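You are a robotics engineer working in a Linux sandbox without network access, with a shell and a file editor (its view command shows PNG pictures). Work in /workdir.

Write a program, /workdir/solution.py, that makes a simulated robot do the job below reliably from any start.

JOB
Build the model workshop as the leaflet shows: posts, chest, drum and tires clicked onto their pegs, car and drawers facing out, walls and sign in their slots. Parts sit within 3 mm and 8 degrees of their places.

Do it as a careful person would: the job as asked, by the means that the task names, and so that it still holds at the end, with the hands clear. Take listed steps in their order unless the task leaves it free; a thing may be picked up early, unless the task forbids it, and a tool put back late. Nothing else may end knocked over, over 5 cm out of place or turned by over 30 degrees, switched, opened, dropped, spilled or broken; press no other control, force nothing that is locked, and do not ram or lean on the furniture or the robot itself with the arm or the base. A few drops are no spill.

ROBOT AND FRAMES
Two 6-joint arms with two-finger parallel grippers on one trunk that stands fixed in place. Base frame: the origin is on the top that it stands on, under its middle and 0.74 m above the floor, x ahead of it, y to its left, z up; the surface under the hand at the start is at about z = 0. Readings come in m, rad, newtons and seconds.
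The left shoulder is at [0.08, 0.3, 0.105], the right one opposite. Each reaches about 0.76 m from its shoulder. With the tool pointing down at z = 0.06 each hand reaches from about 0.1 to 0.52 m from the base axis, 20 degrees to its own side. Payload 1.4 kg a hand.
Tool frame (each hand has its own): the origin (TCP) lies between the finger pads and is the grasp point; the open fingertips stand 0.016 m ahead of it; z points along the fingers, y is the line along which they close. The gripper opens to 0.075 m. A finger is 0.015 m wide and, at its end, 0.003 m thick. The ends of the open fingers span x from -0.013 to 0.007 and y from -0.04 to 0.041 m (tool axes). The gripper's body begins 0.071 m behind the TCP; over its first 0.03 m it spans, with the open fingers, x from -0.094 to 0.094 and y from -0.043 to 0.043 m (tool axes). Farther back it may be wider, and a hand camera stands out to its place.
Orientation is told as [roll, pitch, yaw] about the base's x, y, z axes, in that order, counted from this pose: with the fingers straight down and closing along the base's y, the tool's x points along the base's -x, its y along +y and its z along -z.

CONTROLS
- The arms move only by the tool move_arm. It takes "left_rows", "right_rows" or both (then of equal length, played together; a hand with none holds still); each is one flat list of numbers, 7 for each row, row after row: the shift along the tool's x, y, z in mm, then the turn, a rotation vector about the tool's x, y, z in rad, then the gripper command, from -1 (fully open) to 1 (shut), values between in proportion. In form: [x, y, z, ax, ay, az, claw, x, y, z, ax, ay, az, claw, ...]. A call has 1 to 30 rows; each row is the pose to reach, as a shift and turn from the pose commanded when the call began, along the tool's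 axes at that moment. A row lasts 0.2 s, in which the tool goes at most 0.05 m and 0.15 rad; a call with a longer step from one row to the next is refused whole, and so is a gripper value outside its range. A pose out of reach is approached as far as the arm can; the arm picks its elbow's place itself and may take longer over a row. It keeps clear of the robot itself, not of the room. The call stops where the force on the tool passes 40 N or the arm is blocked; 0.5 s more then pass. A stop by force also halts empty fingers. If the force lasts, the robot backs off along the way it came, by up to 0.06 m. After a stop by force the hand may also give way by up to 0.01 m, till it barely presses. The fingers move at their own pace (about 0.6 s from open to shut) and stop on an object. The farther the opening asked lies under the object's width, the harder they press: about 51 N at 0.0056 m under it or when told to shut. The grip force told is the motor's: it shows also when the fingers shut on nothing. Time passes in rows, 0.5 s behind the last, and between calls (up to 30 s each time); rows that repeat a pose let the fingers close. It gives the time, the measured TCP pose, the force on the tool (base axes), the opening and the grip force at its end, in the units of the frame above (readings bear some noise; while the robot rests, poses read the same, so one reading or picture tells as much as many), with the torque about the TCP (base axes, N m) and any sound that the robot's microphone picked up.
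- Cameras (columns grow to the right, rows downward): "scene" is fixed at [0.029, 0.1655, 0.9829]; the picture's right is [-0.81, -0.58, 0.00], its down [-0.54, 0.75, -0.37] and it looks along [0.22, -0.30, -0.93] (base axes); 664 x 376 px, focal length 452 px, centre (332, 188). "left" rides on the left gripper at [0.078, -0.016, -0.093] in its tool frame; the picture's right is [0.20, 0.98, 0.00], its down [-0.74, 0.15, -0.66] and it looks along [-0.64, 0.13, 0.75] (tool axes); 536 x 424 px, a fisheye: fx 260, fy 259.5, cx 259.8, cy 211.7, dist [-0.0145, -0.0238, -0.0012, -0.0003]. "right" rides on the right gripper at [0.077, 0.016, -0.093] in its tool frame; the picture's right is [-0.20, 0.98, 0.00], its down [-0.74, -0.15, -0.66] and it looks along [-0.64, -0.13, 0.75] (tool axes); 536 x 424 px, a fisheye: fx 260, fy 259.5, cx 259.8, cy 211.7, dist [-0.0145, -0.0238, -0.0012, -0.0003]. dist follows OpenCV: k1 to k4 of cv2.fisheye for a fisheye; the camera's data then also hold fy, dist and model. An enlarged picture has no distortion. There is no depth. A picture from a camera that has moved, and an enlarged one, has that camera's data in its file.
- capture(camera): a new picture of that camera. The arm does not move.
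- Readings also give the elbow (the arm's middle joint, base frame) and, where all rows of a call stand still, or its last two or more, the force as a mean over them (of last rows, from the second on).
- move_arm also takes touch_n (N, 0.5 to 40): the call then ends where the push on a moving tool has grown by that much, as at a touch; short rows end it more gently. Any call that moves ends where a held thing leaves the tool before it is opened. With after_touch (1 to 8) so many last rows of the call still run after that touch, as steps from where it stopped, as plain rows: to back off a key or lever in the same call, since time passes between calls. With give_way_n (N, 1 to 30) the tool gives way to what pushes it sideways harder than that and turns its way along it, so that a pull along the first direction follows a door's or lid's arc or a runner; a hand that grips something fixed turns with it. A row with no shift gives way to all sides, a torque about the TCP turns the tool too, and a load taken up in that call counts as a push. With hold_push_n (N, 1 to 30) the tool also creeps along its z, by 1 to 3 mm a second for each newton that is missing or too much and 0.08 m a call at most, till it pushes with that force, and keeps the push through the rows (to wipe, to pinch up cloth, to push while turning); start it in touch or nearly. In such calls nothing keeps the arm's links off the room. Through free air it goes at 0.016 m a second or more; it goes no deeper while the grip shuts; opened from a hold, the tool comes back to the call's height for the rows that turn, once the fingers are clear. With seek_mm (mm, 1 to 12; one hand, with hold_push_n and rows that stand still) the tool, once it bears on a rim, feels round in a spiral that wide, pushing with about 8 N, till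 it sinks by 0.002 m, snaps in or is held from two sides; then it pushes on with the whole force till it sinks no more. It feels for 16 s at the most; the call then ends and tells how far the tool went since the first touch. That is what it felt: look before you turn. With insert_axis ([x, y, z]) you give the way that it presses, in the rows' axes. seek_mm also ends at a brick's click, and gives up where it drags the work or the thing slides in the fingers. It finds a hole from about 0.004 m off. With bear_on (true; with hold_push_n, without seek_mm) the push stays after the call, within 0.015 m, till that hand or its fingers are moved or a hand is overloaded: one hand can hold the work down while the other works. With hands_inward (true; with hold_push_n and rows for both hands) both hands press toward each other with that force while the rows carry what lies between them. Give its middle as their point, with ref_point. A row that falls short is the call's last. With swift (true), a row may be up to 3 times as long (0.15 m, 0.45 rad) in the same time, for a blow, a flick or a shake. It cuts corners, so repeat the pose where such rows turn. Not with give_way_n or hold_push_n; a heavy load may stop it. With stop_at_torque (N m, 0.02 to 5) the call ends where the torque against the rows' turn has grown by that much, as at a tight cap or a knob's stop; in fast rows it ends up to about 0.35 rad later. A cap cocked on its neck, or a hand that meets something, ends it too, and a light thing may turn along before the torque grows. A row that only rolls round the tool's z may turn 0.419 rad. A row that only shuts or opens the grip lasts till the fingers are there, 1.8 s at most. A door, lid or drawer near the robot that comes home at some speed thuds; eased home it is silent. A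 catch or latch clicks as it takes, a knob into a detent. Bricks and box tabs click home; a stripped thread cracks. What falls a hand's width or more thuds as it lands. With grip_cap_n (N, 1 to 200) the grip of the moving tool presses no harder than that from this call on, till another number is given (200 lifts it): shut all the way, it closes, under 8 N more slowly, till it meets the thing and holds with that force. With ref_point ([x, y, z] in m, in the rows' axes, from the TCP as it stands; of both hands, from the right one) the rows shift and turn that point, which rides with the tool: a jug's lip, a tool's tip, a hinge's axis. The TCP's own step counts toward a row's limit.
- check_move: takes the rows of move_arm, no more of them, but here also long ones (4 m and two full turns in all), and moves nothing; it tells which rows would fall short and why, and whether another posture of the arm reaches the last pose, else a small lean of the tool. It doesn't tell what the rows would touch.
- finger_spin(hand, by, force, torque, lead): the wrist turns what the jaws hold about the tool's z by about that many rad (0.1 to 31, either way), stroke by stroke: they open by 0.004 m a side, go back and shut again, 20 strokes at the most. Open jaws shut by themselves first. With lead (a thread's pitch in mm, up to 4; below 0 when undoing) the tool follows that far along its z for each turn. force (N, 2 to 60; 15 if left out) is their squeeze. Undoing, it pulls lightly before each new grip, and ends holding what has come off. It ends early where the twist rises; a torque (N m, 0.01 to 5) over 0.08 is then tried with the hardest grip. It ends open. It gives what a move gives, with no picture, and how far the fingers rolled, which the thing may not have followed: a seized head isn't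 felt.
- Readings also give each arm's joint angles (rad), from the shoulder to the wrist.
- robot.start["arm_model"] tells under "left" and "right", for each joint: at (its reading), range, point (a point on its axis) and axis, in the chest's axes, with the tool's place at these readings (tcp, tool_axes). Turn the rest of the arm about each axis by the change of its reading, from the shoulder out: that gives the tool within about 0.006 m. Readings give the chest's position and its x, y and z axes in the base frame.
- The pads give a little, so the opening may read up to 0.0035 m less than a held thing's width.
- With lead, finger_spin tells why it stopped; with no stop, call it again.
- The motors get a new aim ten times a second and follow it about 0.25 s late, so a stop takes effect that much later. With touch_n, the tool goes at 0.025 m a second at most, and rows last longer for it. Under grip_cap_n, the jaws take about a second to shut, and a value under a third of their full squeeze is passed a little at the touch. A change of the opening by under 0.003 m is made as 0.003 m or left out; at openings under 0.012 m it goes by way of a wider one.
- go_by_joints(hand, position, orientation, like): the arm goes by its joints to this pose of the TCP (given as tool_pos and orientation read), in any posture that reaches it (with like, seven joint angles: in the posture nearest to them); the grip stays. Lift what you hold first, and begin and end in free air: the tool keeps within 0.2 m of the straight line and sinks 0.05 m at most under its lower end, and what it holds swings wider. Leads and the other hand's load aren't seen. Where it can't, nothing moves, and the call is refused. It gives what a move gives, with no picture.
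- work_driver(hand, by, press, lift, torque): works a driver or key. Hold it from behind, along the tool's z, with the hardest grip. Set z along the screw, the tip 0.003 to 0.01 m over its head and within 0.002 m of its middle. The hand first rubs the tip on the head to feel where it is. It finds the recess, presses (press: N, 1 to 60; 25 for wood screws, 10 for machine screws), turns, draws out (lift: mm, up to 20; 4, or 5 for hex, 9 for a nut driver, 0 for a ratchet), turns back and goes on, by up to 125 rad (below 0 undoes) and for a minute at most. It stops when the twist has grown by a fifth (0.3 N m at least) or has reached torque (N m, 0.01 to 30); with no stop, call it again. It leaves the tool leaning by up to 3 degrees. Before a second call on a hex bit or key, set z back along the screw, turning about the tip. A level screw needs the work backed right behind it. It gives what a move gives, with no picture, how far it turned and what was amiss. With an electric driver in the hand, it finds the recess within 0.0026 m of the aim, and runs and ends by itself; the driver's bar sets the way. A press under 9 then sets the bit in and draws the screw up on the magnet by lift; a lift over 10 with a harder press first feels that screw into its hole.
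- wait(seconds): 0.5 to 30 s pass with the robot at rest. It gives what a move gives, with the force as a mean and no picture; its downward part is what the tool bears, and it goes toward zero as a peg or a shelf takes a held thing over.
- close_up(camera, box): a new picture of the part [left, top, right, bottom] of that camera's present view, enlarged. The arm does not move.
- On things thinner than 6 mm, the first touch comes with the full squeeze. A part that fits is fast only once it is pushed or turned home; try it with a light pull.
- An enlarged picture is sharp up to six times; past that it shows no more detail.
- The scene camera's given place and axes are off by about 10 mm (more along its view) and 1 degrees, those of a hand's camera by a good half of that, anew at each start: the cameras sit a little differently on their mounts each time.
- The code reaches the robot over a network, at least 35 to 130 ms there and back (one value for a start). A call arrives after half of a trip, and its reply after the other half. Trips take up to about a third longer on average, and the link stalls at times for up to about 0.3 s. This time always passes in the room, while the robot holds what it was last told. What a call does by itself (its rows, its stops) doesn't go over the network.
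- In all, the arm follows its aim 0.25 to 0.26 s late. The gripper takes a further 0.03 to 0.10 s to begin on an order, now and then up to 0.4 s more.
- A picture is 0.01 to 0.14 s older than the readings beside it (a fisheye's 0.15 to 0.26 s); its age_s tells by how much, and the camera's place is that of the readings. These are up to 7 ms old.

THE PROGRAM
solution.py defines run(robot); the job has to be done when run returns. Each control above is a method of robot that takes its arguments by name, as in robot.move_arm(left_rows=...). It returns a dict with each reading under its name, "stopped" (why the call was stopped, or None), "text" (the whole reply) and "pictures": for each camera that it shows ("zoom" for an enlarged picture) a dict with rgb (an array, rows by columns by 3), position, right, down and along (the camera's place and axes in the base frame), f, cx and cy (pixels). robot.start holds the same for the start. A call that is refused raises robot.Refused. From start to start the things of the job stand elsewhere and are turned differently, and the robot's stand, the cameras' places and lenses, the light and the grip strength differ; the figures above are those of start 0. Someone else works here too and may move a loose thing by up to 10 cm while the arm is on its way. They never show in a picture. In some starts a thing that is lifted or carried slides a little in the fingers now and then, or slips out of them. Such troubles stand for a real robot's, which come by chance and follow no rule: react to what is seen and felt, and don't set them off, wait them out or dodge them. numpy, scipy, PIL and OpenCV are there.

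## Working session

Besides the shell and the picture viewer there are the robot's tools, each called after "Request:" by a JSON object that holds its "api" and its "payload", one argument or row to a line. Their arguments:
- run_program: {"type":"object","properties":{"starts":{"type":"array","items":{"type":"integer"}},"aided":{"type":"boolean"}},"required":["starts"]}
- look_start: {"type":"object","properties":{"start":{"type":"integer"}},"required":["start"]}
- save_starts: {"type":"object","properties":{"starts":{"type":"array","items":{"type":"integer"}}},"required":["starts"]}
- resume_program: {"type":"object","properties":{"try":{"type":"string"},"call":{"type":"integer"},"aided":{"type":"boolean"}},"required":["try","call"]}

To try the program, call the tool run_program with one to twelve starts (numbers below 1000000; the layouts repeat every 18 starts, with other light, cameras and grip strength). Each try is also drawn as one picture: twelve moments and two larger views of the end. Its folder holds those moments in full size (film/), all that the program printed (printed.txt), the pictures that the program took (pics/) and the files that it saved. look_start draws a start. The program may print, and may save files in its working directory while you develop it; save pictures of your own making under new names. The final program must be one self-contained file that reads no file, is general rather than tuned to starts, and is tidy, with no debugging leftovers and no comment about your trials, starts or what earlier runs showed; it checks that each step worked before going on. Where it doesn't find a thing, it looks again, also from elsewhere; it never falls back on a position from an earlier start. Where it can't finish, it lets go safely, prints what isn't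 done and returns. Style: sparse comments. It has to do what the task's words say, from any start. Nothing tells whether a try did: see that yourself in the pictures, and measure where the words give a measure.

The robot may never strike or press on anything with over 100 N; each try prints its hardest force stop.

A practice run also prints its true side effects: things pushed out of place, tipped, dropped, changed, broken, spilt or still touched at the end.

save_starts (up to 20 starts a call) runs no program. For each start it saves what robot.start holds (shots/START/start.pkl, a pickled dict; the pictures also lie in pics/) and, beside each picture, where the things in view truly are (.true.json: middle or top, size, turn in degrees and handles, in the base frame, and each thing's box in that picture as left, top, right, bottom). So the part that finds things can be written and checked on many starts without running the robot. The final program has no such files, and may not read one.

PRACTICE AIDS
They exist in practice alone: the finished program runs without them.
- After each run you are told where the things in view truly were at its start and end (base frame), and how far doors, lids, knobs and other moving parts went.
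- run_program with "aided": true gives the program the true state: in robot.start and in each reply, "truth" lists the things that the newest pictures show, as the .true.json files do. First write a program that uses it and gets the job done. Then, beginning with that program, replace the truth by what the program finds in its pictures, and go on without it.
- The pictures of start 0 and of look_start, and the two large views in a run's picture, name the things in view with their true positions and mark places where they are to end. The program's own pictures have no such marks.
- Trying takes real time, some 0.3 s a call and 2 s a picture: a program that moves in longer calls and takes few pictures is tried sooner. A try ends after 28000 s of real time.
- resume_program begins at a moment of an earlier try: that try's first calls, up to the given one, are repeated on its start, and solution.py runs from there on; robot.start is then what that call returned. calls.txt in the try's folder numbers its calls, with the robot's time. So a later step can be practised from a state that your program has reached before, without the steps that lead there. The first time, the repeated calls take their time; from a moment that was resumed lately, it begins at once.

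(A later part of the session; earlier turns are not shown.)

Request:
{"api": "run_program", "payload": {
  "starts": [0,1,5,7,10,14],
  "aided": true
}}

```text
start 0: the program ran to its end; ended at 1132 s after 628 calls; force stops 1, the hardest at 42 N; side effects: none; picture: runs/014_start0/film.png
truly, at the start (base frame, m): workshop floor slab middle [0.355, -0.037, 0.013], turned -95.0 degrees; long brick wall middle [0.4, 0.268, 0.051], turned -6.0 degrees; notched brick wall middle [0.396, 0.223, 0.051], turned -6.0 degrees; notched brick wall middle [0.391, 0.178, 0.051], turned -6.0 degrees; workshop sign middle [0.387, 0.133, 0.021], turned -6.0 degrees; lift deck middle [0.322, -0.242, 0.009], turned -111.0 degrees; show coupe middle [0.199, -0.368, 0.015], turned -98.0 degrees; lift post middle [0.178, -0.081, 0.007], turned 13.0 degrees; lift post middle [0.368, -0.361, 0.009], turned 112.0 degrees; tool chest middle [0.474, -0.095, 0.01], turned 129.0 degrees; oil drum middle [0.46, -0.255, 0.01], turned 149.0 degrees; tire stack middle [0.443, -0.371, 0.013], turned 31.0 degrees; dashboard middle [0.421, 0.374, 0.017], turned -96.0 degrees; windshield middle [0.326, 0.378, 0.015], turned -96.0 degrees; push bar middle [0.507, 0.38, 0.01], turned -96.0 degrees; pickup bed middle [0.429, 0.458, 0.014], turned -96.0 degrees
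truly, at the end (base frame, m): workshop floor slab middle [0.356, -0.039, 0.013], turned -94.0 degrees; long brick wall middle [0.43, -0.045, 0.053], turned -94.0 degrees; notched brick wall middle [0.367, 0.096, 0.029], turned -6.0 degrees; notched brick wall middle [0.198, 0.013, 0.004], turned -17.0 degrees; workshop sign middle [0.386, 0.133, 0.021], turned -6.0 degrees; lift deck middle [0.361, -0.001, 0.025], turned -95.0 degrees; show coupe middle [0.362, -0.004, 0.041], turned 175.0 degrees; lift post middle [0.384, -0.067, 0.025], turned -124.0 degrees; lift post middle [0.398, 0.033, 0.025], turned 70.0 degrees; tool chest middle [0.399, -0.104, 0.032], turned -94.0 degrees; oil drum middle [0.35, -0.12, 0.03], turned -81.0 degrees; tire stack middle [0.443, -0.371, 0.013], turned 31.0 degrees; windshield middle [0.326, 0.378, 0.015], turned -96.0 degrees; open cab middle [0.335, 0.468, 0.019], turned -96.0 degrees; dashboard middle [0.421, 0.374, 0.017], turned -96.0 degrees; pickup bed middle [0.429, 0.458, 0.014], turned -96.0 degrees

start 1: the program ran to its end; ended at 1063 s after 632 calls; force stops 0; side effects: none; picture: runs/014_start1/film.png
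truly, at the start (base frame, m): workshop floor slab middle [0.191, 0.057, 0.013], turned -179.0 degrees; long brick wall middle [0.339, 0.296, 0.051], turned -4.0 degrees; notched brick wall middle [0.335, 0.251, 0.051], turned -4.0 degrees; notched brick wall middle [0.332, 0.206, 0.051], turned -4.0 degrees; workshop sign middle [0.328, 0.161, 0.021], turned -4.0 degrees; lift deck middle [0.358, -0.136, 0.009], turned -171.0 degrees; show coupe middle [0.21, -0.211, 0.016], turned -24.0 degrees; lift post middle [0.149, -0.12, 0.007], turned 146.0 degrees; lift post middle [0.188, -0.336, 0.009], turned -6.0 degrees; tool chest middle [0.371, 0.044, 0.01], turned 138.0 degrees; oil drum middle [0.341, -0.341, 0.01], turned -51.0 degrees; tire stack middle [0.362, -0.234, 0.013], turned 130.0 degrees; dashboard middle [0.357, 0.402, 0.017], turned -94.0 degrees; windshield middle [0.261, 0.404, 0.015], turned -94.0 degrees; open cab middle [0.268, 0.494, 0.019], turned -94.0 degrees; model workshop leaflet middle [0.551, -0.124, 0.133], turned -94.0 degrees
truly, at the end (base frame, m): workshop floor slab middle [0.191, 0.057, 0.013], turned -179.0 degrees; long brick wall middle [0.185, -0.014, 0.058], turned 1.0 degrees; notched brick wall middle [0.301, 0.059, 0.053], turned -89.0 degrees; notched brick wall middle [0.08, 0.055, 0.053], turned -89.0 degrees; workshop sign middle [0.189, 0.111, 0.1], turned 1.0 degrees; lift deck middle [0.229, 0.054, 0.045], turned -178.0 degrees; show coupe middle [0.227, 0.055, 0.061], turned 91.0 degrees; lift post middle [0.213, 0.065, 0.026], turned 122.0 degrees; lift post middle [0.272, 0.056, 0.04], turned -44.0 degrees; tool chest middle [0.129, 0.008, 0.032], turned 1.0 degrees; oil drum middle [0.126, 0.041, 0.026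], turned 55.0 degrees; tire stack middle [0.361, -0.234, 0.013], turned 129.0 degrees; windshield middle [0.261, 0.404, 0.015], turned -94.0 degrees; open cab middle [0.268, 0.494, 0.019], turned -94.0 degrees; dashboard middle [0.357, 0.402, 0.017], turned -94.0 degrees; pickup bed middle [0.363, 0.487, 0.014], turned -94.0 degrees

start 5: the program ran to its end; ended at 950 s after 606 calls; force stops 1, the hardest at 40 N; side effects: none; picture: runs/014_start5/film.png
truly, at the start (base frame, m): workshop floor slab middle [0.309, -0.007, 0.013], turned -175.0 degrees; long brick wall middle [0.343, 0.279, 0.051], turned 7.0 degrees; notched brick wall middle [0.348, 0.234, 0.051], turned 7.0 degrees; notched brick wall middle [0.354, 0.189, 0.051], turned 7.0 degrees; workshop sign middle [0.359, 0.144, 0.021], turned 7.0 degrees; lift deck middle [0.329, -0.232, 0.009], turned -79.0 degrees; show coupe middle [0.435, -0.364, 0.015], turned -52.0 degrees; lift post middle [0.512, -0.274, 0.009], turned -36.0 degrees; lift post middle [0.263, -0.369, 0.007], turned -144.0 degrees; tool chest middle [0.337, -0.321, 0.01], turned 9.0 degrees; oil drum middle [0.483, 0.025, 0.01], turned -154.0 degrees; tire stack middle [0.273, -0.126, 0.013], turned -125.0 degrees; dashboard middle [0.34, 0.386, 0.017], turned -83.0 degrees; push bar middle [0.423, 0.411, 0.01], turned -83.0 degrees; flat box leaflet middle [0.578, 0.349, 0.133], turned 97.0 degrees; windshield middle [0.246, 0.37, 0.015], turned -83.0 degrees
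truly, at the end (base frame, m): workshop floor slab middle [0.309, -0.007, 0.013], turned -175.0 degrees; long brick wall middle [0.311, -0.078, 0.058], turned 5.0 degrees; notched brick wall middle [0.421, 0.004, 0.053], turned -85.0 degrees; notched brick wall middle [0.199, -0.017, 0.053], turned -85.0 degrees; workshop sign middle [0.308, 0.048, 0.1], turned 6.0 degrees; lift deck middle [0.347, -0.009, 0.043], turned 9.0 degrees; show coupe middle [0.343, -0.009, 0.058], turned 97.0 degrees; lift post middle [0.389, -0.001, 0.04], turned 144.0 degrees; lift post middle [0.302, 0.024, 0.025], turned 1.0 degrees; tool chest middle [0.251, -0.06, 0.032], turned 5.0 degrees; oil drum middle [0.227, -0.014, 0.029], turned -12.0 degrees; tire stack middle [0.272, -0.124, 0.013], turned -124.0 degrees; windshield middle [0.246, 0.37, 0.015], turned -83.0 degrees; open cab middle [0.236, 0.46, 0.019], turned -83.0 degrees; dashboard middle [0.34, 0.386, 0.017], turned -83.0 degrees; pickup bed middle [0.33, 0.471, 0.014], turned -83.0 degrees

start 7: the program ran to its end; ended at 997 s after 615 calls; force stops 0; side effects: none; picture: runs/014_start7/film.png
truly, at the start (base frame, m): workshop floor slab middle [0.326, 0.055, 0.013], turned 3.0 degrees; long brick wall middle [0.353, 0.374, 0.051], turned 2.0 degrees; notched brick wall middle [0.355, 0.329, 0.051], turned 2.0 degrees; notched brick wall middle [0.357, 0.284, 0.051], turned 2.0 degrees; workshop sign middle [0.359, 0.239, 0.021], turned 2.0 degrees; lift deck middle [0.399, -0.104, 0.009], turned -84.0 degrees; show coupe middle [0.389, -0.272, 0.016], turned -32.0 degrees; lift post middle [0.48, 0.081, 0.009], turned -10.0 degrees; lift post middle [0.289, -0.185, 0.009],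 turned -115.0 degrees; tool chest middle [0.22, -0.11, 0.009], turned -24.0 degrees; oil drum middle [0.477, -0.01, 0.01], turned 72.0 degrees; tire stack middle [0.294, -0.247, 0.013], turned -48.0 degrees; dashboard middle [0.359, 0.481, 0.017], turned -88.0 degrees; flat box leaflet middle [0.593, 0.426, 0.133], turned 92.0 degrees; windshield middle [0.264, 0.473, 0.015], turned -88.0 degrees; push bar middle [0.443, 0.5, 0.01], turned -88.0 degrees
truly, at the end (base frame, m): workshop floor slab middle [0.326, 0.055, 0.013], turned 3.0 degrees; long brick wall middle [0.322, 0.129, 0.053], turned 3.0 degrees; notched brick wall middle [0.213, 0.05, 0.053], turned 93.0 degrees; notched brick wall middle [0.457, 0.034, 0.019], turned 59.0 degrees; workshop sign middle [0.323, 0.001, 0.07], turned 3.0 degrees; lift deck middle [0.288, 0.055, 0.049], turned 3.0 degrees; show coupe middle [0.287, 0.055, 0.065], turned -88.0 degrees; lift post middle [0.245, 0.054, 0.04], turned 123.0 degrees; lift post middle [0.33, 0.058, 0.04], turned -74.0 degrees; tool chest middle [0.385, 0.106, 0.032], turned -177.0 degrees; oil drum middle [0.407, 0.059, 0.03], turned -58.0 degrees; tire stack middle [0.293, -0.244, 0.013], turned -47.0 degrees; dashboard middle [0.359, 0.481, 0.017], turned -88.0 degrees; pickup bed middle [0.356, 0.566, 0.014], turned -88.0 degrees; push bar middle [0.443, 0.5, 0.01], turned -88.0 degrees; fuel tank middle [0.44, 0.58, 0.014], turned -88.0 degrees

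start 10: the program ran to its end; ended at 795 s after 470 calls; force stops 0; side effects: none; picture: runs/014_start10/film.png
truly, at the start (base frame, m): workshop floor slab middle [0.377, -0.055, 0.013], turned -92.0 degrees; long brick wall middle [0.415, 0.251, 0.051], turned -5.0 degrees; notched brick wall middle [0.411, 0.206, 0.051], turned -5.0 degrees; notched brick wall middle [0.407, 0.161, 0.051], turned -5.0 degrees; workshop sign middle [0.403, 0.116, 0.021], turned -5.0 degrees; lift deck middle [0.353, -0.277, 0.009], turned -84.0 degrees; show coupe middle [0.387, -0.386, 0.016], turned 171.0 degrees; lift post middle [0.25, 0.026, 0.009], turned 169.0 degrees; lift post middle [0.222, -0.253, 0.009], turned 145.0 degrees; tool chest middle [0.455, -0.318, 0.01], turned -22.0 degrees; oil drum middle [0.503, 0.049, 0.01], turned 14.0 degrees; tire stack middle [0.236, -0.336, 0.013], turned -172.0 degrees; dashboard middle [0.434, 0.357, 0.017], turned -95.0 degrees; windshield middle [0.339, 0.36, 0.015], turned -95.0 degrees; push bar middle [0.52, 0.365, 0.01], turned -95.0 degrees; open cab middle [0.347, 0.45, 0.019], turned -95.0 degrees
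truly, at the end (base frame, m): workshop floor slab middle [0.377, -0.058, 0.013], turned -92.0 degrees; long brick wall middle [0.448, -0.06, 0.053], turned -92.0 degrees; notched brick wall middle [0.376, 0.059, 0.031], turned -4.0 degrees; notched brick wall middle [0.373, -0.167, 0.053], turned -2.0 degrees; workshop sign middle [0.323, -0.063, 0.087], turned -92.0 degrees; lift deck middle [0.38, -0.023, 0.039], turned -91.0 degrees; show coupe middle [0.38, -0.027, 0.055], turned 177.0 degrees; lift post middle [0.381, 0.02, 0.042], turned -171.0 degrees; lift post middle [0.389, -0.104, 0.025], turned -170.0 degrees; tool chest middle [0.423, -0.121, 0.032], turned -92.0 degrees; oil drum middle [0.374, -0.14, 0.029], turned -93.0 degrees; tire stack middle [0.234, -0.337, 0.013], turned -174.0 degrees; windshield middle [0.339, 0.36, 0.015], turned -95.0 degrees; dashboard middle [0.434, 0.357, 0.017], turned -95.0 degrees; push bar middle [0.52, 0.365, 0.01], turned -95.0 degrees

start 14: the program ran to its end; ended at 1169 s after 657 calls; force stops 0; side effects: none; picture: runs/014_start14/film.png
truly, at the start (base frame, m): workshop floor slab middle [0.294, -0.041, 0.013], turned 176.0 degrees; long brick wall middle [0.383, 0.311, 0.051], turned -3.0 degrees; notched brick wall middle [0.381, 0.266, 0.051], turned -3.0 degrees; notched brick wall middle [0.379, 0.221, 0.051], turned -3.0 degrees; workshop sign middle [0.377, 0.176, 0.021], turned -3.0 degrees; lift deck middle [0.33, -0.201, 0.009], turned -97.0 degrees; show coupe middle [0.367, -0.34, 0.015], turned -116.0 degrees; lift post middle [0.229, -0.21, 0.009], turned 115.0 degrees; lift post middle [0.284, -0.337, 0.009], turned -123.0 degrees; tool chest middle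 [0.439, 0.099, 0.01], turned 174.0 degrees; oil drum middle [0.469, -0.286, 0.01], turned 92.0 degrees; tire stack middle [0.211, -0.304, 0.013], turned -100.0 degrees; dashboard middle [0.398, 0.417, 0.017], turned -93.0 degrees; windshield middle [0.303, 0.417, 0.015], turned -93.0 degrees; push bar middle [0.484, 0.428, 0.01], turned -93.0 degrees; pickup bed middle [0.402, 0.502, 0.014], turned -93.0 degrees
truly, at the end (base frame, m): workshop floor slab middle [0.294, -0.042, 0.013], turned 176.0 degrees; long brick wall middle [0.289, -0.116, 0.053], turned -4.0 degrees; notched brick wall middle [0.405, -0.049, 0.053], turned -94.0 degrees; notched brick wall middle [0.184, -0.034, 0.053], turned -94.0 degrees; workshop sign middle [0.299, 0.012, 0.1], turned -4.0 degrees; lift deck middle [0.332, -0.047, 0.05], turned -4.0 degrees; show coupe middle [0.33, -0.046, 0.066], turned 86.0 degrees; lift post middle [0.374, -0.05, 0.041], turned 17.0 degrees; lift post middle [0.289, -0.043, 0.04], turned 41.0 degrees; tool chest middle [0.228, -0.085, 0.032], turned 176.0 degrees; oil drum middle [0.212, -0.036, 0.03], turned -145.0 degrees; tire stack middle [0.212, -0.307, 0.013], turned -79.0 degrees; windshield middle [0.303, 0.417, 0.015], turned -93.0 degrees; open cab middle [0.307, 0.507, 0.019], turned -93.0 degrees; dashboard middle [0.398, 0.417, 0.017], turned -93.0 degrees; pickup bed middle [0.402, 0.502, 0.014], turned -93.0 degrees
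```

```bash
cd /workdir; sed -n '/real/,$p' runs/014_start14/log.txt | cut -c1-210 | sed 's/  */ /g' | grep -v "slab share\| off \[" | head -150
```

```text
[82 198s] real 186.96939611434937
[82 198s] ==== post right spot 5.9 (1, 15) (1, 15) tilt 7.999999999999981
[84 209s] relook share 0.54 n 192 [-0.32 -2.97 1.93 1.17 -2.89 2.06]
[91 219s] shut 12.6 [-0.81 0.24 0.2 0.03 -0.05 -0.15]
[94 226s] gauge share 0.79 n 224 [ 1.42 0.22 -3.08 -0.36 -0.86 -0.73]
[101 236s] ==== post left spot 3.7 (0, 39) (0, 38) tilt 48.00000000000001
[105 253s] relook share 0.68 n 177 [ 1.92 0.75 -2.5 1.31 3.6 0.27]
[109 259s] shut 15.8 [ 2.45 0.12 2.63 -0.12 0.04 -0.02]
[112 266s] gauge share 0.54 n 113 [ 0.49 0.05 -0.23 -0.01 -1.25 -0.06]
[119 275s] ==== post right seat 0.0 (0, 30) (0, 30) tilt 0.3797069137114505
[122 284s] relook share 0.55 n 170 [ 4.69 3.93 -3.09 0.15 -0.15 0.76]
[129 293s] shut 12.6 [ 0.92 -0.41 0.11 -0.01 0.04 -0.09]
[133 296s] gauge share 0.72 n 175 [ 2.09 0.4 -4.12 0.58 -1.72 -0.22]
[140 303s] gauge share 0.71 n 176 [ 1.16 0.49 -1.2 -0.26 -0.44 0.06]
[145 309s] gate [-0.04 -0.24 9.3 -0.25 -0.06 -0.08]
[146 312s] press 6 {} [-0.29 0.29 -0.88 0.31 0.01 -0.12] [-3.1 -0.8 3.9] ['clock: 312.1', 'chest position: [0.0001, 0.0, 0.1049]', 'chest axes: [[1.0, 0.0, 0.0001], [0.0, 1.0, 0.0], [-0.0001, 0.0, 1.0]]']
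[146 312s] light [ 0.28 -0.64 8.44 -0.55 -0.1 -0.2 ]
[147 329s] press 28 {'seek_mm': 3} [ 0.77 -0.45 -0.33 0.27 0.93 -0.6 ] [ 3.3 3. 10.4] ['clock: 329.1', 'the right tool went since the first touch: [0.0004, -0.0002, -0.0001]', 'chest position: [0.0001, 0.0,
[147 329s] sought [-0.17 -0.38 8.2 -0.75 -1.04 -0.8 ]
[148 332s] press 28 {} [-2.8 -0.28 -4.27 1.24 0.82 -0.06] [ 4.3 -1.7 27.3] ['clock: 331.8', 'chest position: [0.0001, 0.0, 0.1049]', 'chest axes: [[1.0, 0.0, 0.0004], [0.0, 1.0, 0.0], [-0.0004, 0.0, 1.0]]']
[148 332s] after [ 2.95 -0.37 4.07 -1.93 -1.96 -0.86] [ 4.3 -1.7 27.3]
[149 332s] gauge share 0.68 n 169 [ 0.32 -0.41 -0.58 0.01 -0.28 -0.05]
[150 332s] seen [ 0.51 -0.88 10.75 -2.67 -1.28 -1.18]
[151 334s] opened [ 3.42 -2.16 -11.79 -1.49 -0.55 0.13] [ 1.6 0.8 10.7]
[154 336s] seated share 0.58 n 176 [ 0.32 -0.3 -0.96 0.58 0.27 -0.56]
[154 336s] ==== post right spot 6.8 (2, 45) (2, 45) tilt 7.999999999999981
[156 345s] relook share 0.63 n 199 [ 2.51 -3.04 -2.81 3.17 4.55 1.61]
[163 354s] shut 16.2 [-0.25 -1.06 2.11 0.23 0.11 0.05]
[166 359s] gauge share 0.84 n 156 [ 0.76 -0.52 0.48 0.35 -1.85 -0.81]
[173 370s] ==== post left spot 3.7 (1, 39) (1, 38) tilt 48.00000000000001
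[177 384s] relook share 0.57 n 181 [-0.92 3.26 0.93 3.7 -0.38 0.2 ]
[184 394s] shut 15.8 [ 1.01 0.54 0.93 -0.1 0.01 -0.15]
[187 402s] gauge share 0.51 n 98 [ 0.83 0.56 -1.28 0.43 4.45 0.9 ]
[194 411s] ==== post left seat 0.0 (1, 30) (1, 30) tilt 0.0546216576008226
[196 416s] relook share 0.43 n 126 [-0.31 4.05 0.73 0.63 -0.1 -2.02]
[201 423s] shut 12.6 [ 0.09 -0.26 -0.38 0.1 -0.16 0.05]
[205 427s] gauge share 0.75 n 175 [-0.2 0.3 0.34 0.68 0.29 -0.13]
[212 433s] gauge share 0.73 n 172 [-0.14 -0.03 0.42 0.03 0.34 -0.04]
[217 439s] gate [-0.68 0.76 9.71 0.22 0.14 -0.07]
[218 442s] press 6 {} [-0.64 0.26 -2.9 0.52 -0.03 -0.14] [-0.4 1.7 4.4] ['clock: 441.8', 'chest position: [0.0001, 0.0, 0.1049]', 'chest axes: [[1.0, 0.0, 0.0], [0.0, 1.0, 0.0], [0.0, 0.0, 1.0]]']
[218 442s] light [-0.04 0.28 6.81 -0.29 0.13 -0.2 ]
[219 452s] STOP stopped in row 10 (left hand): it sank and bears again, or is held from two sides; the com
[219 452s] press 28 {'seek_mm': 3} [-1.77 -0.21 -6.57 -0.57 -0.85 -0.01] [2.6 0.7 5.2] ['clock: 451.9', 'the left tool went since the first touch: [-0.0014, -0.0004, -0.007]', 'chest position: [0.0001, 0.0, 0.1
[219 452s] sought [ 1.22 0.84 0.22 0.21 1.02 -0.21]
[220 455s] press 28 {} [-1.83 1.29 -4.93 -0.18 -0.05 0. ] [ 2.2 3.5 25.7] ['clock: 454.6', 'chest position: [0.0001, 0.0, 0.1049]', 'chest axes: [[1.0, 0.0, 0.0003], [0.0, 1.0, 0.0], [-0.0003, 0.0, 1.0]]']
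[220 455s] after [ 3.07 -0.25 -4.73 0.38 1.09 -0.21] [ 2.2 3.5 25.7]
[221 455s] gauge share 0.69 n 158 [-0.11 -0.08 0.6 -1.26 -0.45 -0.01]
[222 455s] seen [ 0.45 0.21 0.02 -0.37 2.08 -0.11]
[223 458s] opened [-0.34 -0.27 -8.85 0.43 0.38 -0.12] [ 2.9 -0.6 11.9]
[226 460s] seated share 0.46 n 139 [ 0.76 0.21 -3.36 0.1 -0.17 -0.75]
[226 460s] ==== deck right seat 0.2 (4, 29) (4, 29) tilt 5.673526310557812
[229 468s] relook share 0.92 n 838 [ 0.17 -1.51 -0.35 0.17 -0.03 -0.05]
[236 478s] shut 49.0 [ 0.4 -0.61 1.52 0.12 0.14 0.02]
[240 484s] gauge share 0.87 n 678 [-0.06 -0.16 0.04 0.41 0.2 0.13]
[247 491s] gauge share 0.88 n 684 [-0.1 -0.1 0. 0.07 0.03 -0.05]
[252 497s] gate [-0.01 0.69 20.74 0.16 -0.07 0.03]
[254 500s] after [-0.32 0.32 0.1 0.11 -0.01 0.02] [0.4 2.2 3. ]
[255 500s] gauge share 0.88 n 650 [-0.24 -0.11 0.03 0.19 0.01 0.08]
[256 500s] seen [-0.51 0.23 0.54 0.14 0.24 -0.13]
[257 503s] opened [ 0.71 0.3 -1. 0.29 -0.02 -0.12] [2.1 3. 0.5]
[260 504s] seated share 0.92 n 767 [ 0.55 -0.24 0.03 -0.53 -0.78 -0.04]
[260 504s] ==== car right seat 0.5 (1, 30) (1, 30) tilt 0.21421294538537838
[263 514s] relook share 0.63 n 499 [-0.39 -1.5 -1.84 -0.01 -0.56 -0.03]
[268 522s] shut 39.2 [ 0.08 -0.48 -0.05 -0.13 -0.03 -0.08]
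[273 532s] gauge share 0.65 n 314 [-0.07 -0.38 -0.8 0.1 -0.35 -0.16]
[280 539s] gauge share 0.67 n 321 [ 0.01 0.04 -0.64 0.01 0.29 0.07]
[285 545s] gate [-0.37 -1.28 10.16 -0.08 0.28 0.16]
[286 547s] after [-0.04 0.07 0.11 0.03 0.11 0.04] [2. 0.4 0.3]
[287 547s] gauge share 0.66 n 320 [ 0.72 0.2 -0.08 -0. 0.26 -0.01]
[288 547s] seen [0.84 0.5 0.58 0.34 0.11 0.14]
[289 549s] opened [-0. -0.1 -0.1 0. -0. 0. ] [0.2 0. 0.3]
[292 551s] seated share 0.75 n 466 [-0.62 0.48 -0.46 0.29 -0.55 0.24]
[292 551s] ==== chest left spot 6.0 (2, 45) (2, 45) tilt 0.0
[295 565s] relook share 0.17 n 107 [-0.34 -2.8 -0.76 1.56 -0.73 3.2 ]
[295 565s] TROUBLE the chest is not where it was
[298 572s] truth [0.359, 0.067, 0.01] [0.44 0.099 0.01 ]
[308 598s] ==== chest left spot 5.6 (2, 41) (2, 38) tilt 48.00000000000001
[310 605s] relook share 0.62 n 422 [ 1.18 0.22 -1.32 0.16 0.28 0.1 ]
[317 615s] shut 33.1 [ 0.94 -0.68 1.24 -0.02 0.08 -0.05]
[321 624s] gauge share 0.55 n 326 [-0.69 -0.16 0.85 0.14 -0.24 0.42]
[328 634s] ==== chest right seat 0.0 (0, 30) (0, 30) tilt 0.2831064789453669
[332 646s] relook share 0.63 n 451 [ 7.03 2.5 -0.09 -0.13 0.95 0.32]
[338 654s] shut 15.1 [-0.02 0.16 -0.14 -0.03 -0.02 0.18]
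[342 661s] gauge share 0.80 n 222 [-0.51 -0.17 -0.59 -0.06 0.06 -0.33]
[349 668s] gauge share 0.81 n 221 [-0.45 0.28 -0.13 0.14 0.21 0.65]
[354 674s] gate [ 0.82 0.1 8.69 0.11 -0.05 0.15]
[355 676s] press 6 {} [ 0.22 0.31 -7.92 0.17 -0.01 0.01] [0.7 0.2 5.1] ['clock: 676.5', 'chest position: [0.0001, 0.0, 0.1049]', 'chest axes: [[1.0, 0.0, 0.0], [0.0, 1.0, 0.0], [0.0, 0.0, 1.0]]']
[355 676s] light [ 0.56 -0.34 0.77 -0.06 -0.05 0.15]
[356 679s] press 28 {} [-1.99 -1.6 -4.9 -0.07 0.52 -0.02] [ 1.5 0.8 27.4] ['clock: 679.1', 'chest position: [0.0001, 0.0, 0.1049]', 'chest axes: [[1.0, 0.0, 0.0002], [0.0, 1.0, -0.0001], [-0.0002, 0.0001, 1
[356 679s] after [ 2.62 1.44 -4.14 0.05 -0.56 0.13] [ 1.5 0.8 27.4]
[357 679s] gauge share 0.80 n 226 [ 0.3 -0.41 -0.22 0.29 -0.19 -0.48]
[358 679s] seen [ 0.4 -0.09 0.7 -0.36 0.02 0.42]
[359 682s] opened [ 2.42 0.31 -7.66 0.17 -0.24 0.01] [-0.1 -0.1 1.7]
[362 683s] seated share 0.70 n 396 [-0.2 -0.23 0.2 -0.07 -0.25 0.4 ]
[362 683s] ==== tires right seat 0.1 (0, 30) (0, 30) tilt 0.6099770888597931
[364 688s] relook share 0.73 n 208 [ 0.8 -1.11 -0.7 -2.6 0.28 0.26]
[371 698s] shut 11.2 [ 0.04 0.53 -0.36 0.03 -0.16 0.18]
[371 698s] TROUBLE the grip on the tires is amiss
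[374 703s] truth [0.21, -0.305, 0.013] [ 0.211 -0.307 0.015]
[377 708s] ==== tires right spot 7.4 (1, 6) (1, 7) tilt 48.0
[379 716s] relook share 0.41 n 74 [ 0.55 -0.25 0.61 2.22 -0.87 0.4 ]
[386 725s] shut 11.5 [-1.18 -0.26 0.33 -0.13 -0.2 -0.15]
[386 725s] TROUBLE the grip on the tires is amiss
[389 731s] truth [0.209, -0.306, 0.013] [ 0.209 -0.307 0.015]
[399 755s] ==== tires right spot 8.0 (1, 6) (1, 7) tilt 48.0
[401 762s] relook share 0.53 n 97 [ 0.3 -0.84 0.72 -0.69 0.31 1.94]
[407 770s] shut 11.5 [-0.17 0.3 0.08 -0.01 -0.08 0.09]
[407 770s] TROUBLE the grip on the tires is amiss
[410 775s] truth [0.211, -0.307, 0.013] [ 0.21 -0.308 0.016]
[411 775s] ==== tires right seat 0.1 (0, 30) (0, 30) tilt 0.6099770888597931
[413 781s] relook share 0.51 n 147 [ 0.62 1.58 -0.22 3.02 -3.62 0.18]
[420 791s] shut 11.2 [ 0.71 0.15 0.55 -0.36 0.44 0.12]
[420 791s] TROUBLE the grip on the tires is amiss
[423 796s] truth [0.211, -0.307, 0.013] [ 0.21 -0.31 0.015]
[426 800s] ==== tires right seat 0.1 (0, 30) (0, 30) tilt 0.6099770888597931
[428 805s] relook share 0.75 n 225 [ 2.21 -0.25 -0.36 -0.85 -1. 1.71]
[432 812s] shut 11.2 [-0.06 0.14 0.11 -0.05 -0.16 0.05]
[432 812s] TROUBLE the grip on the tires is amiss
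[435 817s] truth [0.21, -0.306, 0.013] [ 0.211 -0.31 0.015]
[436 817s] ==== tires right seat 0.1 (0, 30) (0, 30) tilt 0.6099770888597931
[438 821s] relook share 0.74 n 219 [ 0.59 0.31 -0.15 0.72 0.01 1.18]
[445 830s] shut 11.2 [ 0.33 -0.2 0.49 0.02 0.04 0.1 ]
[445 830s] TROUBLE the grip on the tires is amiss
[448 836s] truth [0.212, -0.307, 0.013] [ 0.21 -0.309 0.015]
[449 836s] ==== drum right spot 5.6 (0, 45) (0, 45) tilt 0.0
[451 843s] relook share 0.76 n 258 [-0.18 -0.2 -0.82 -0.32 0.57 0.37]
[458 852s] shut 14.8 [ 0.73 -0.81 -1.33 0.12 0.12 -0.06]
[461 856s] gauge share 0.80 n 163 [-0.96 -0.33 0.6 0.19 -0.01 -0.05]
[468 866s] ==== drum right spot 3.6 (0, 20) (0, 21) tilt 54.00000000000001
[471 876s] relook share 0.93 n 291 [-0.51 1.66 1.96 0.18 0.91 -0.13]
[478 886s] shut 14.8 [-0.18 -1.05 0.11 0.06 0.14 0.08]
[482 895s] gauge share 0.79 n 198 [-0.08 0.22 1.14 -0.15 -1.17 -0.16]
[489 905s] ==== drum left seat 0.0 (0, 30) (0, 30) tilt 0.6099770888597931
[492 914s] relook share 0.62 n 190 [-3.97 -3.06 1.57 0.52 -0.75 0.24]
[499 923s] shut 14.4 [ 0.23 0.34 -0.4 -0.1 0.04 -0.18]
[503 926s] gauge share 0.70 n 105 [-1.5 -0.03 -0.29 0.27 4.47 0.02]
[510 933s] gauge share 0.65 n 98 [-0.38 -0.01 0.1 0.13 0.11 -0.04]
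[515 939s] gate [ 0.52 0.26 9.23 -0.02 0.04 -0.09]
[516 942s] press 6 {} [-0.09 0.22 -0.79 0.06 0.02 -0.06] [1.4 0.4 6.5] ['clock: 941.7', 'chest position: [0.0001, 0.0, 0.1049]', 'chest axes: [[1.0, 0.0, 0.0], [0.0, 1.0, 0.0], [0.0, 0.0, 1.0]]']
[516 942s] light [ 0.63 0.02 8.44 -0.08 0.02 -0.14]
[517 958s] press 28 {'seek_mm': 3} [-1.37 -1. -0.09 0.27 0.11 -0.17] [ 3.4 0. 10.2] ['clock: 958.5', 'the left tool went since the first touch: [-0.0002, -0.0004, 0.0]', 'chest position: [0.0001, 0.0, 0.1
[517 958s] sought [ 1.98 1. 8.33 -0.34 -0.11 -0.31]
[518 961s] press 28 {} [-1.24 2.2 -4.91 -0.05 0.16 0.23] [ 2.6 2.5 26.6] ['clock: 961.2', 'chest position: [0.0001, 0.0, 0.1049]', 'chest axes: [[1.0, 0.0, 0.0002], [0.0, 1.0, 0.0], [-0.0002, 0.0, 1.0]]']
[518 961s] after [ 3.41 -1.09 3.42 -0.28 -0.27 -0.08] [ 2.6 2.5 26.6]
[519 961s] gauge share 0.67 n 99 [-0.04 0.09 0.24 0.12 0.15 0.06]
[520 961s] seen [ 0.53 0.38 9.08 0.4 0. -0.04]
[521 964s] opened [ 0.97 -4.7 -10.57 -0.25 -0.17 -0.35] [ 0.2 -0.1 1.9]
[524 966s] seated share 0.69 n 211 [-1.13 -0.6 3.11 0.53 -1. 0.19]
[524 966s] ==== long wall left seat 0.7 (0, 26) (0, 26) tilt 23.695966294662515
[526 970s] relook share 0.51 n 181 [ 0.96 0.29 -0.38 -0.11 0.22 0.41]
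```

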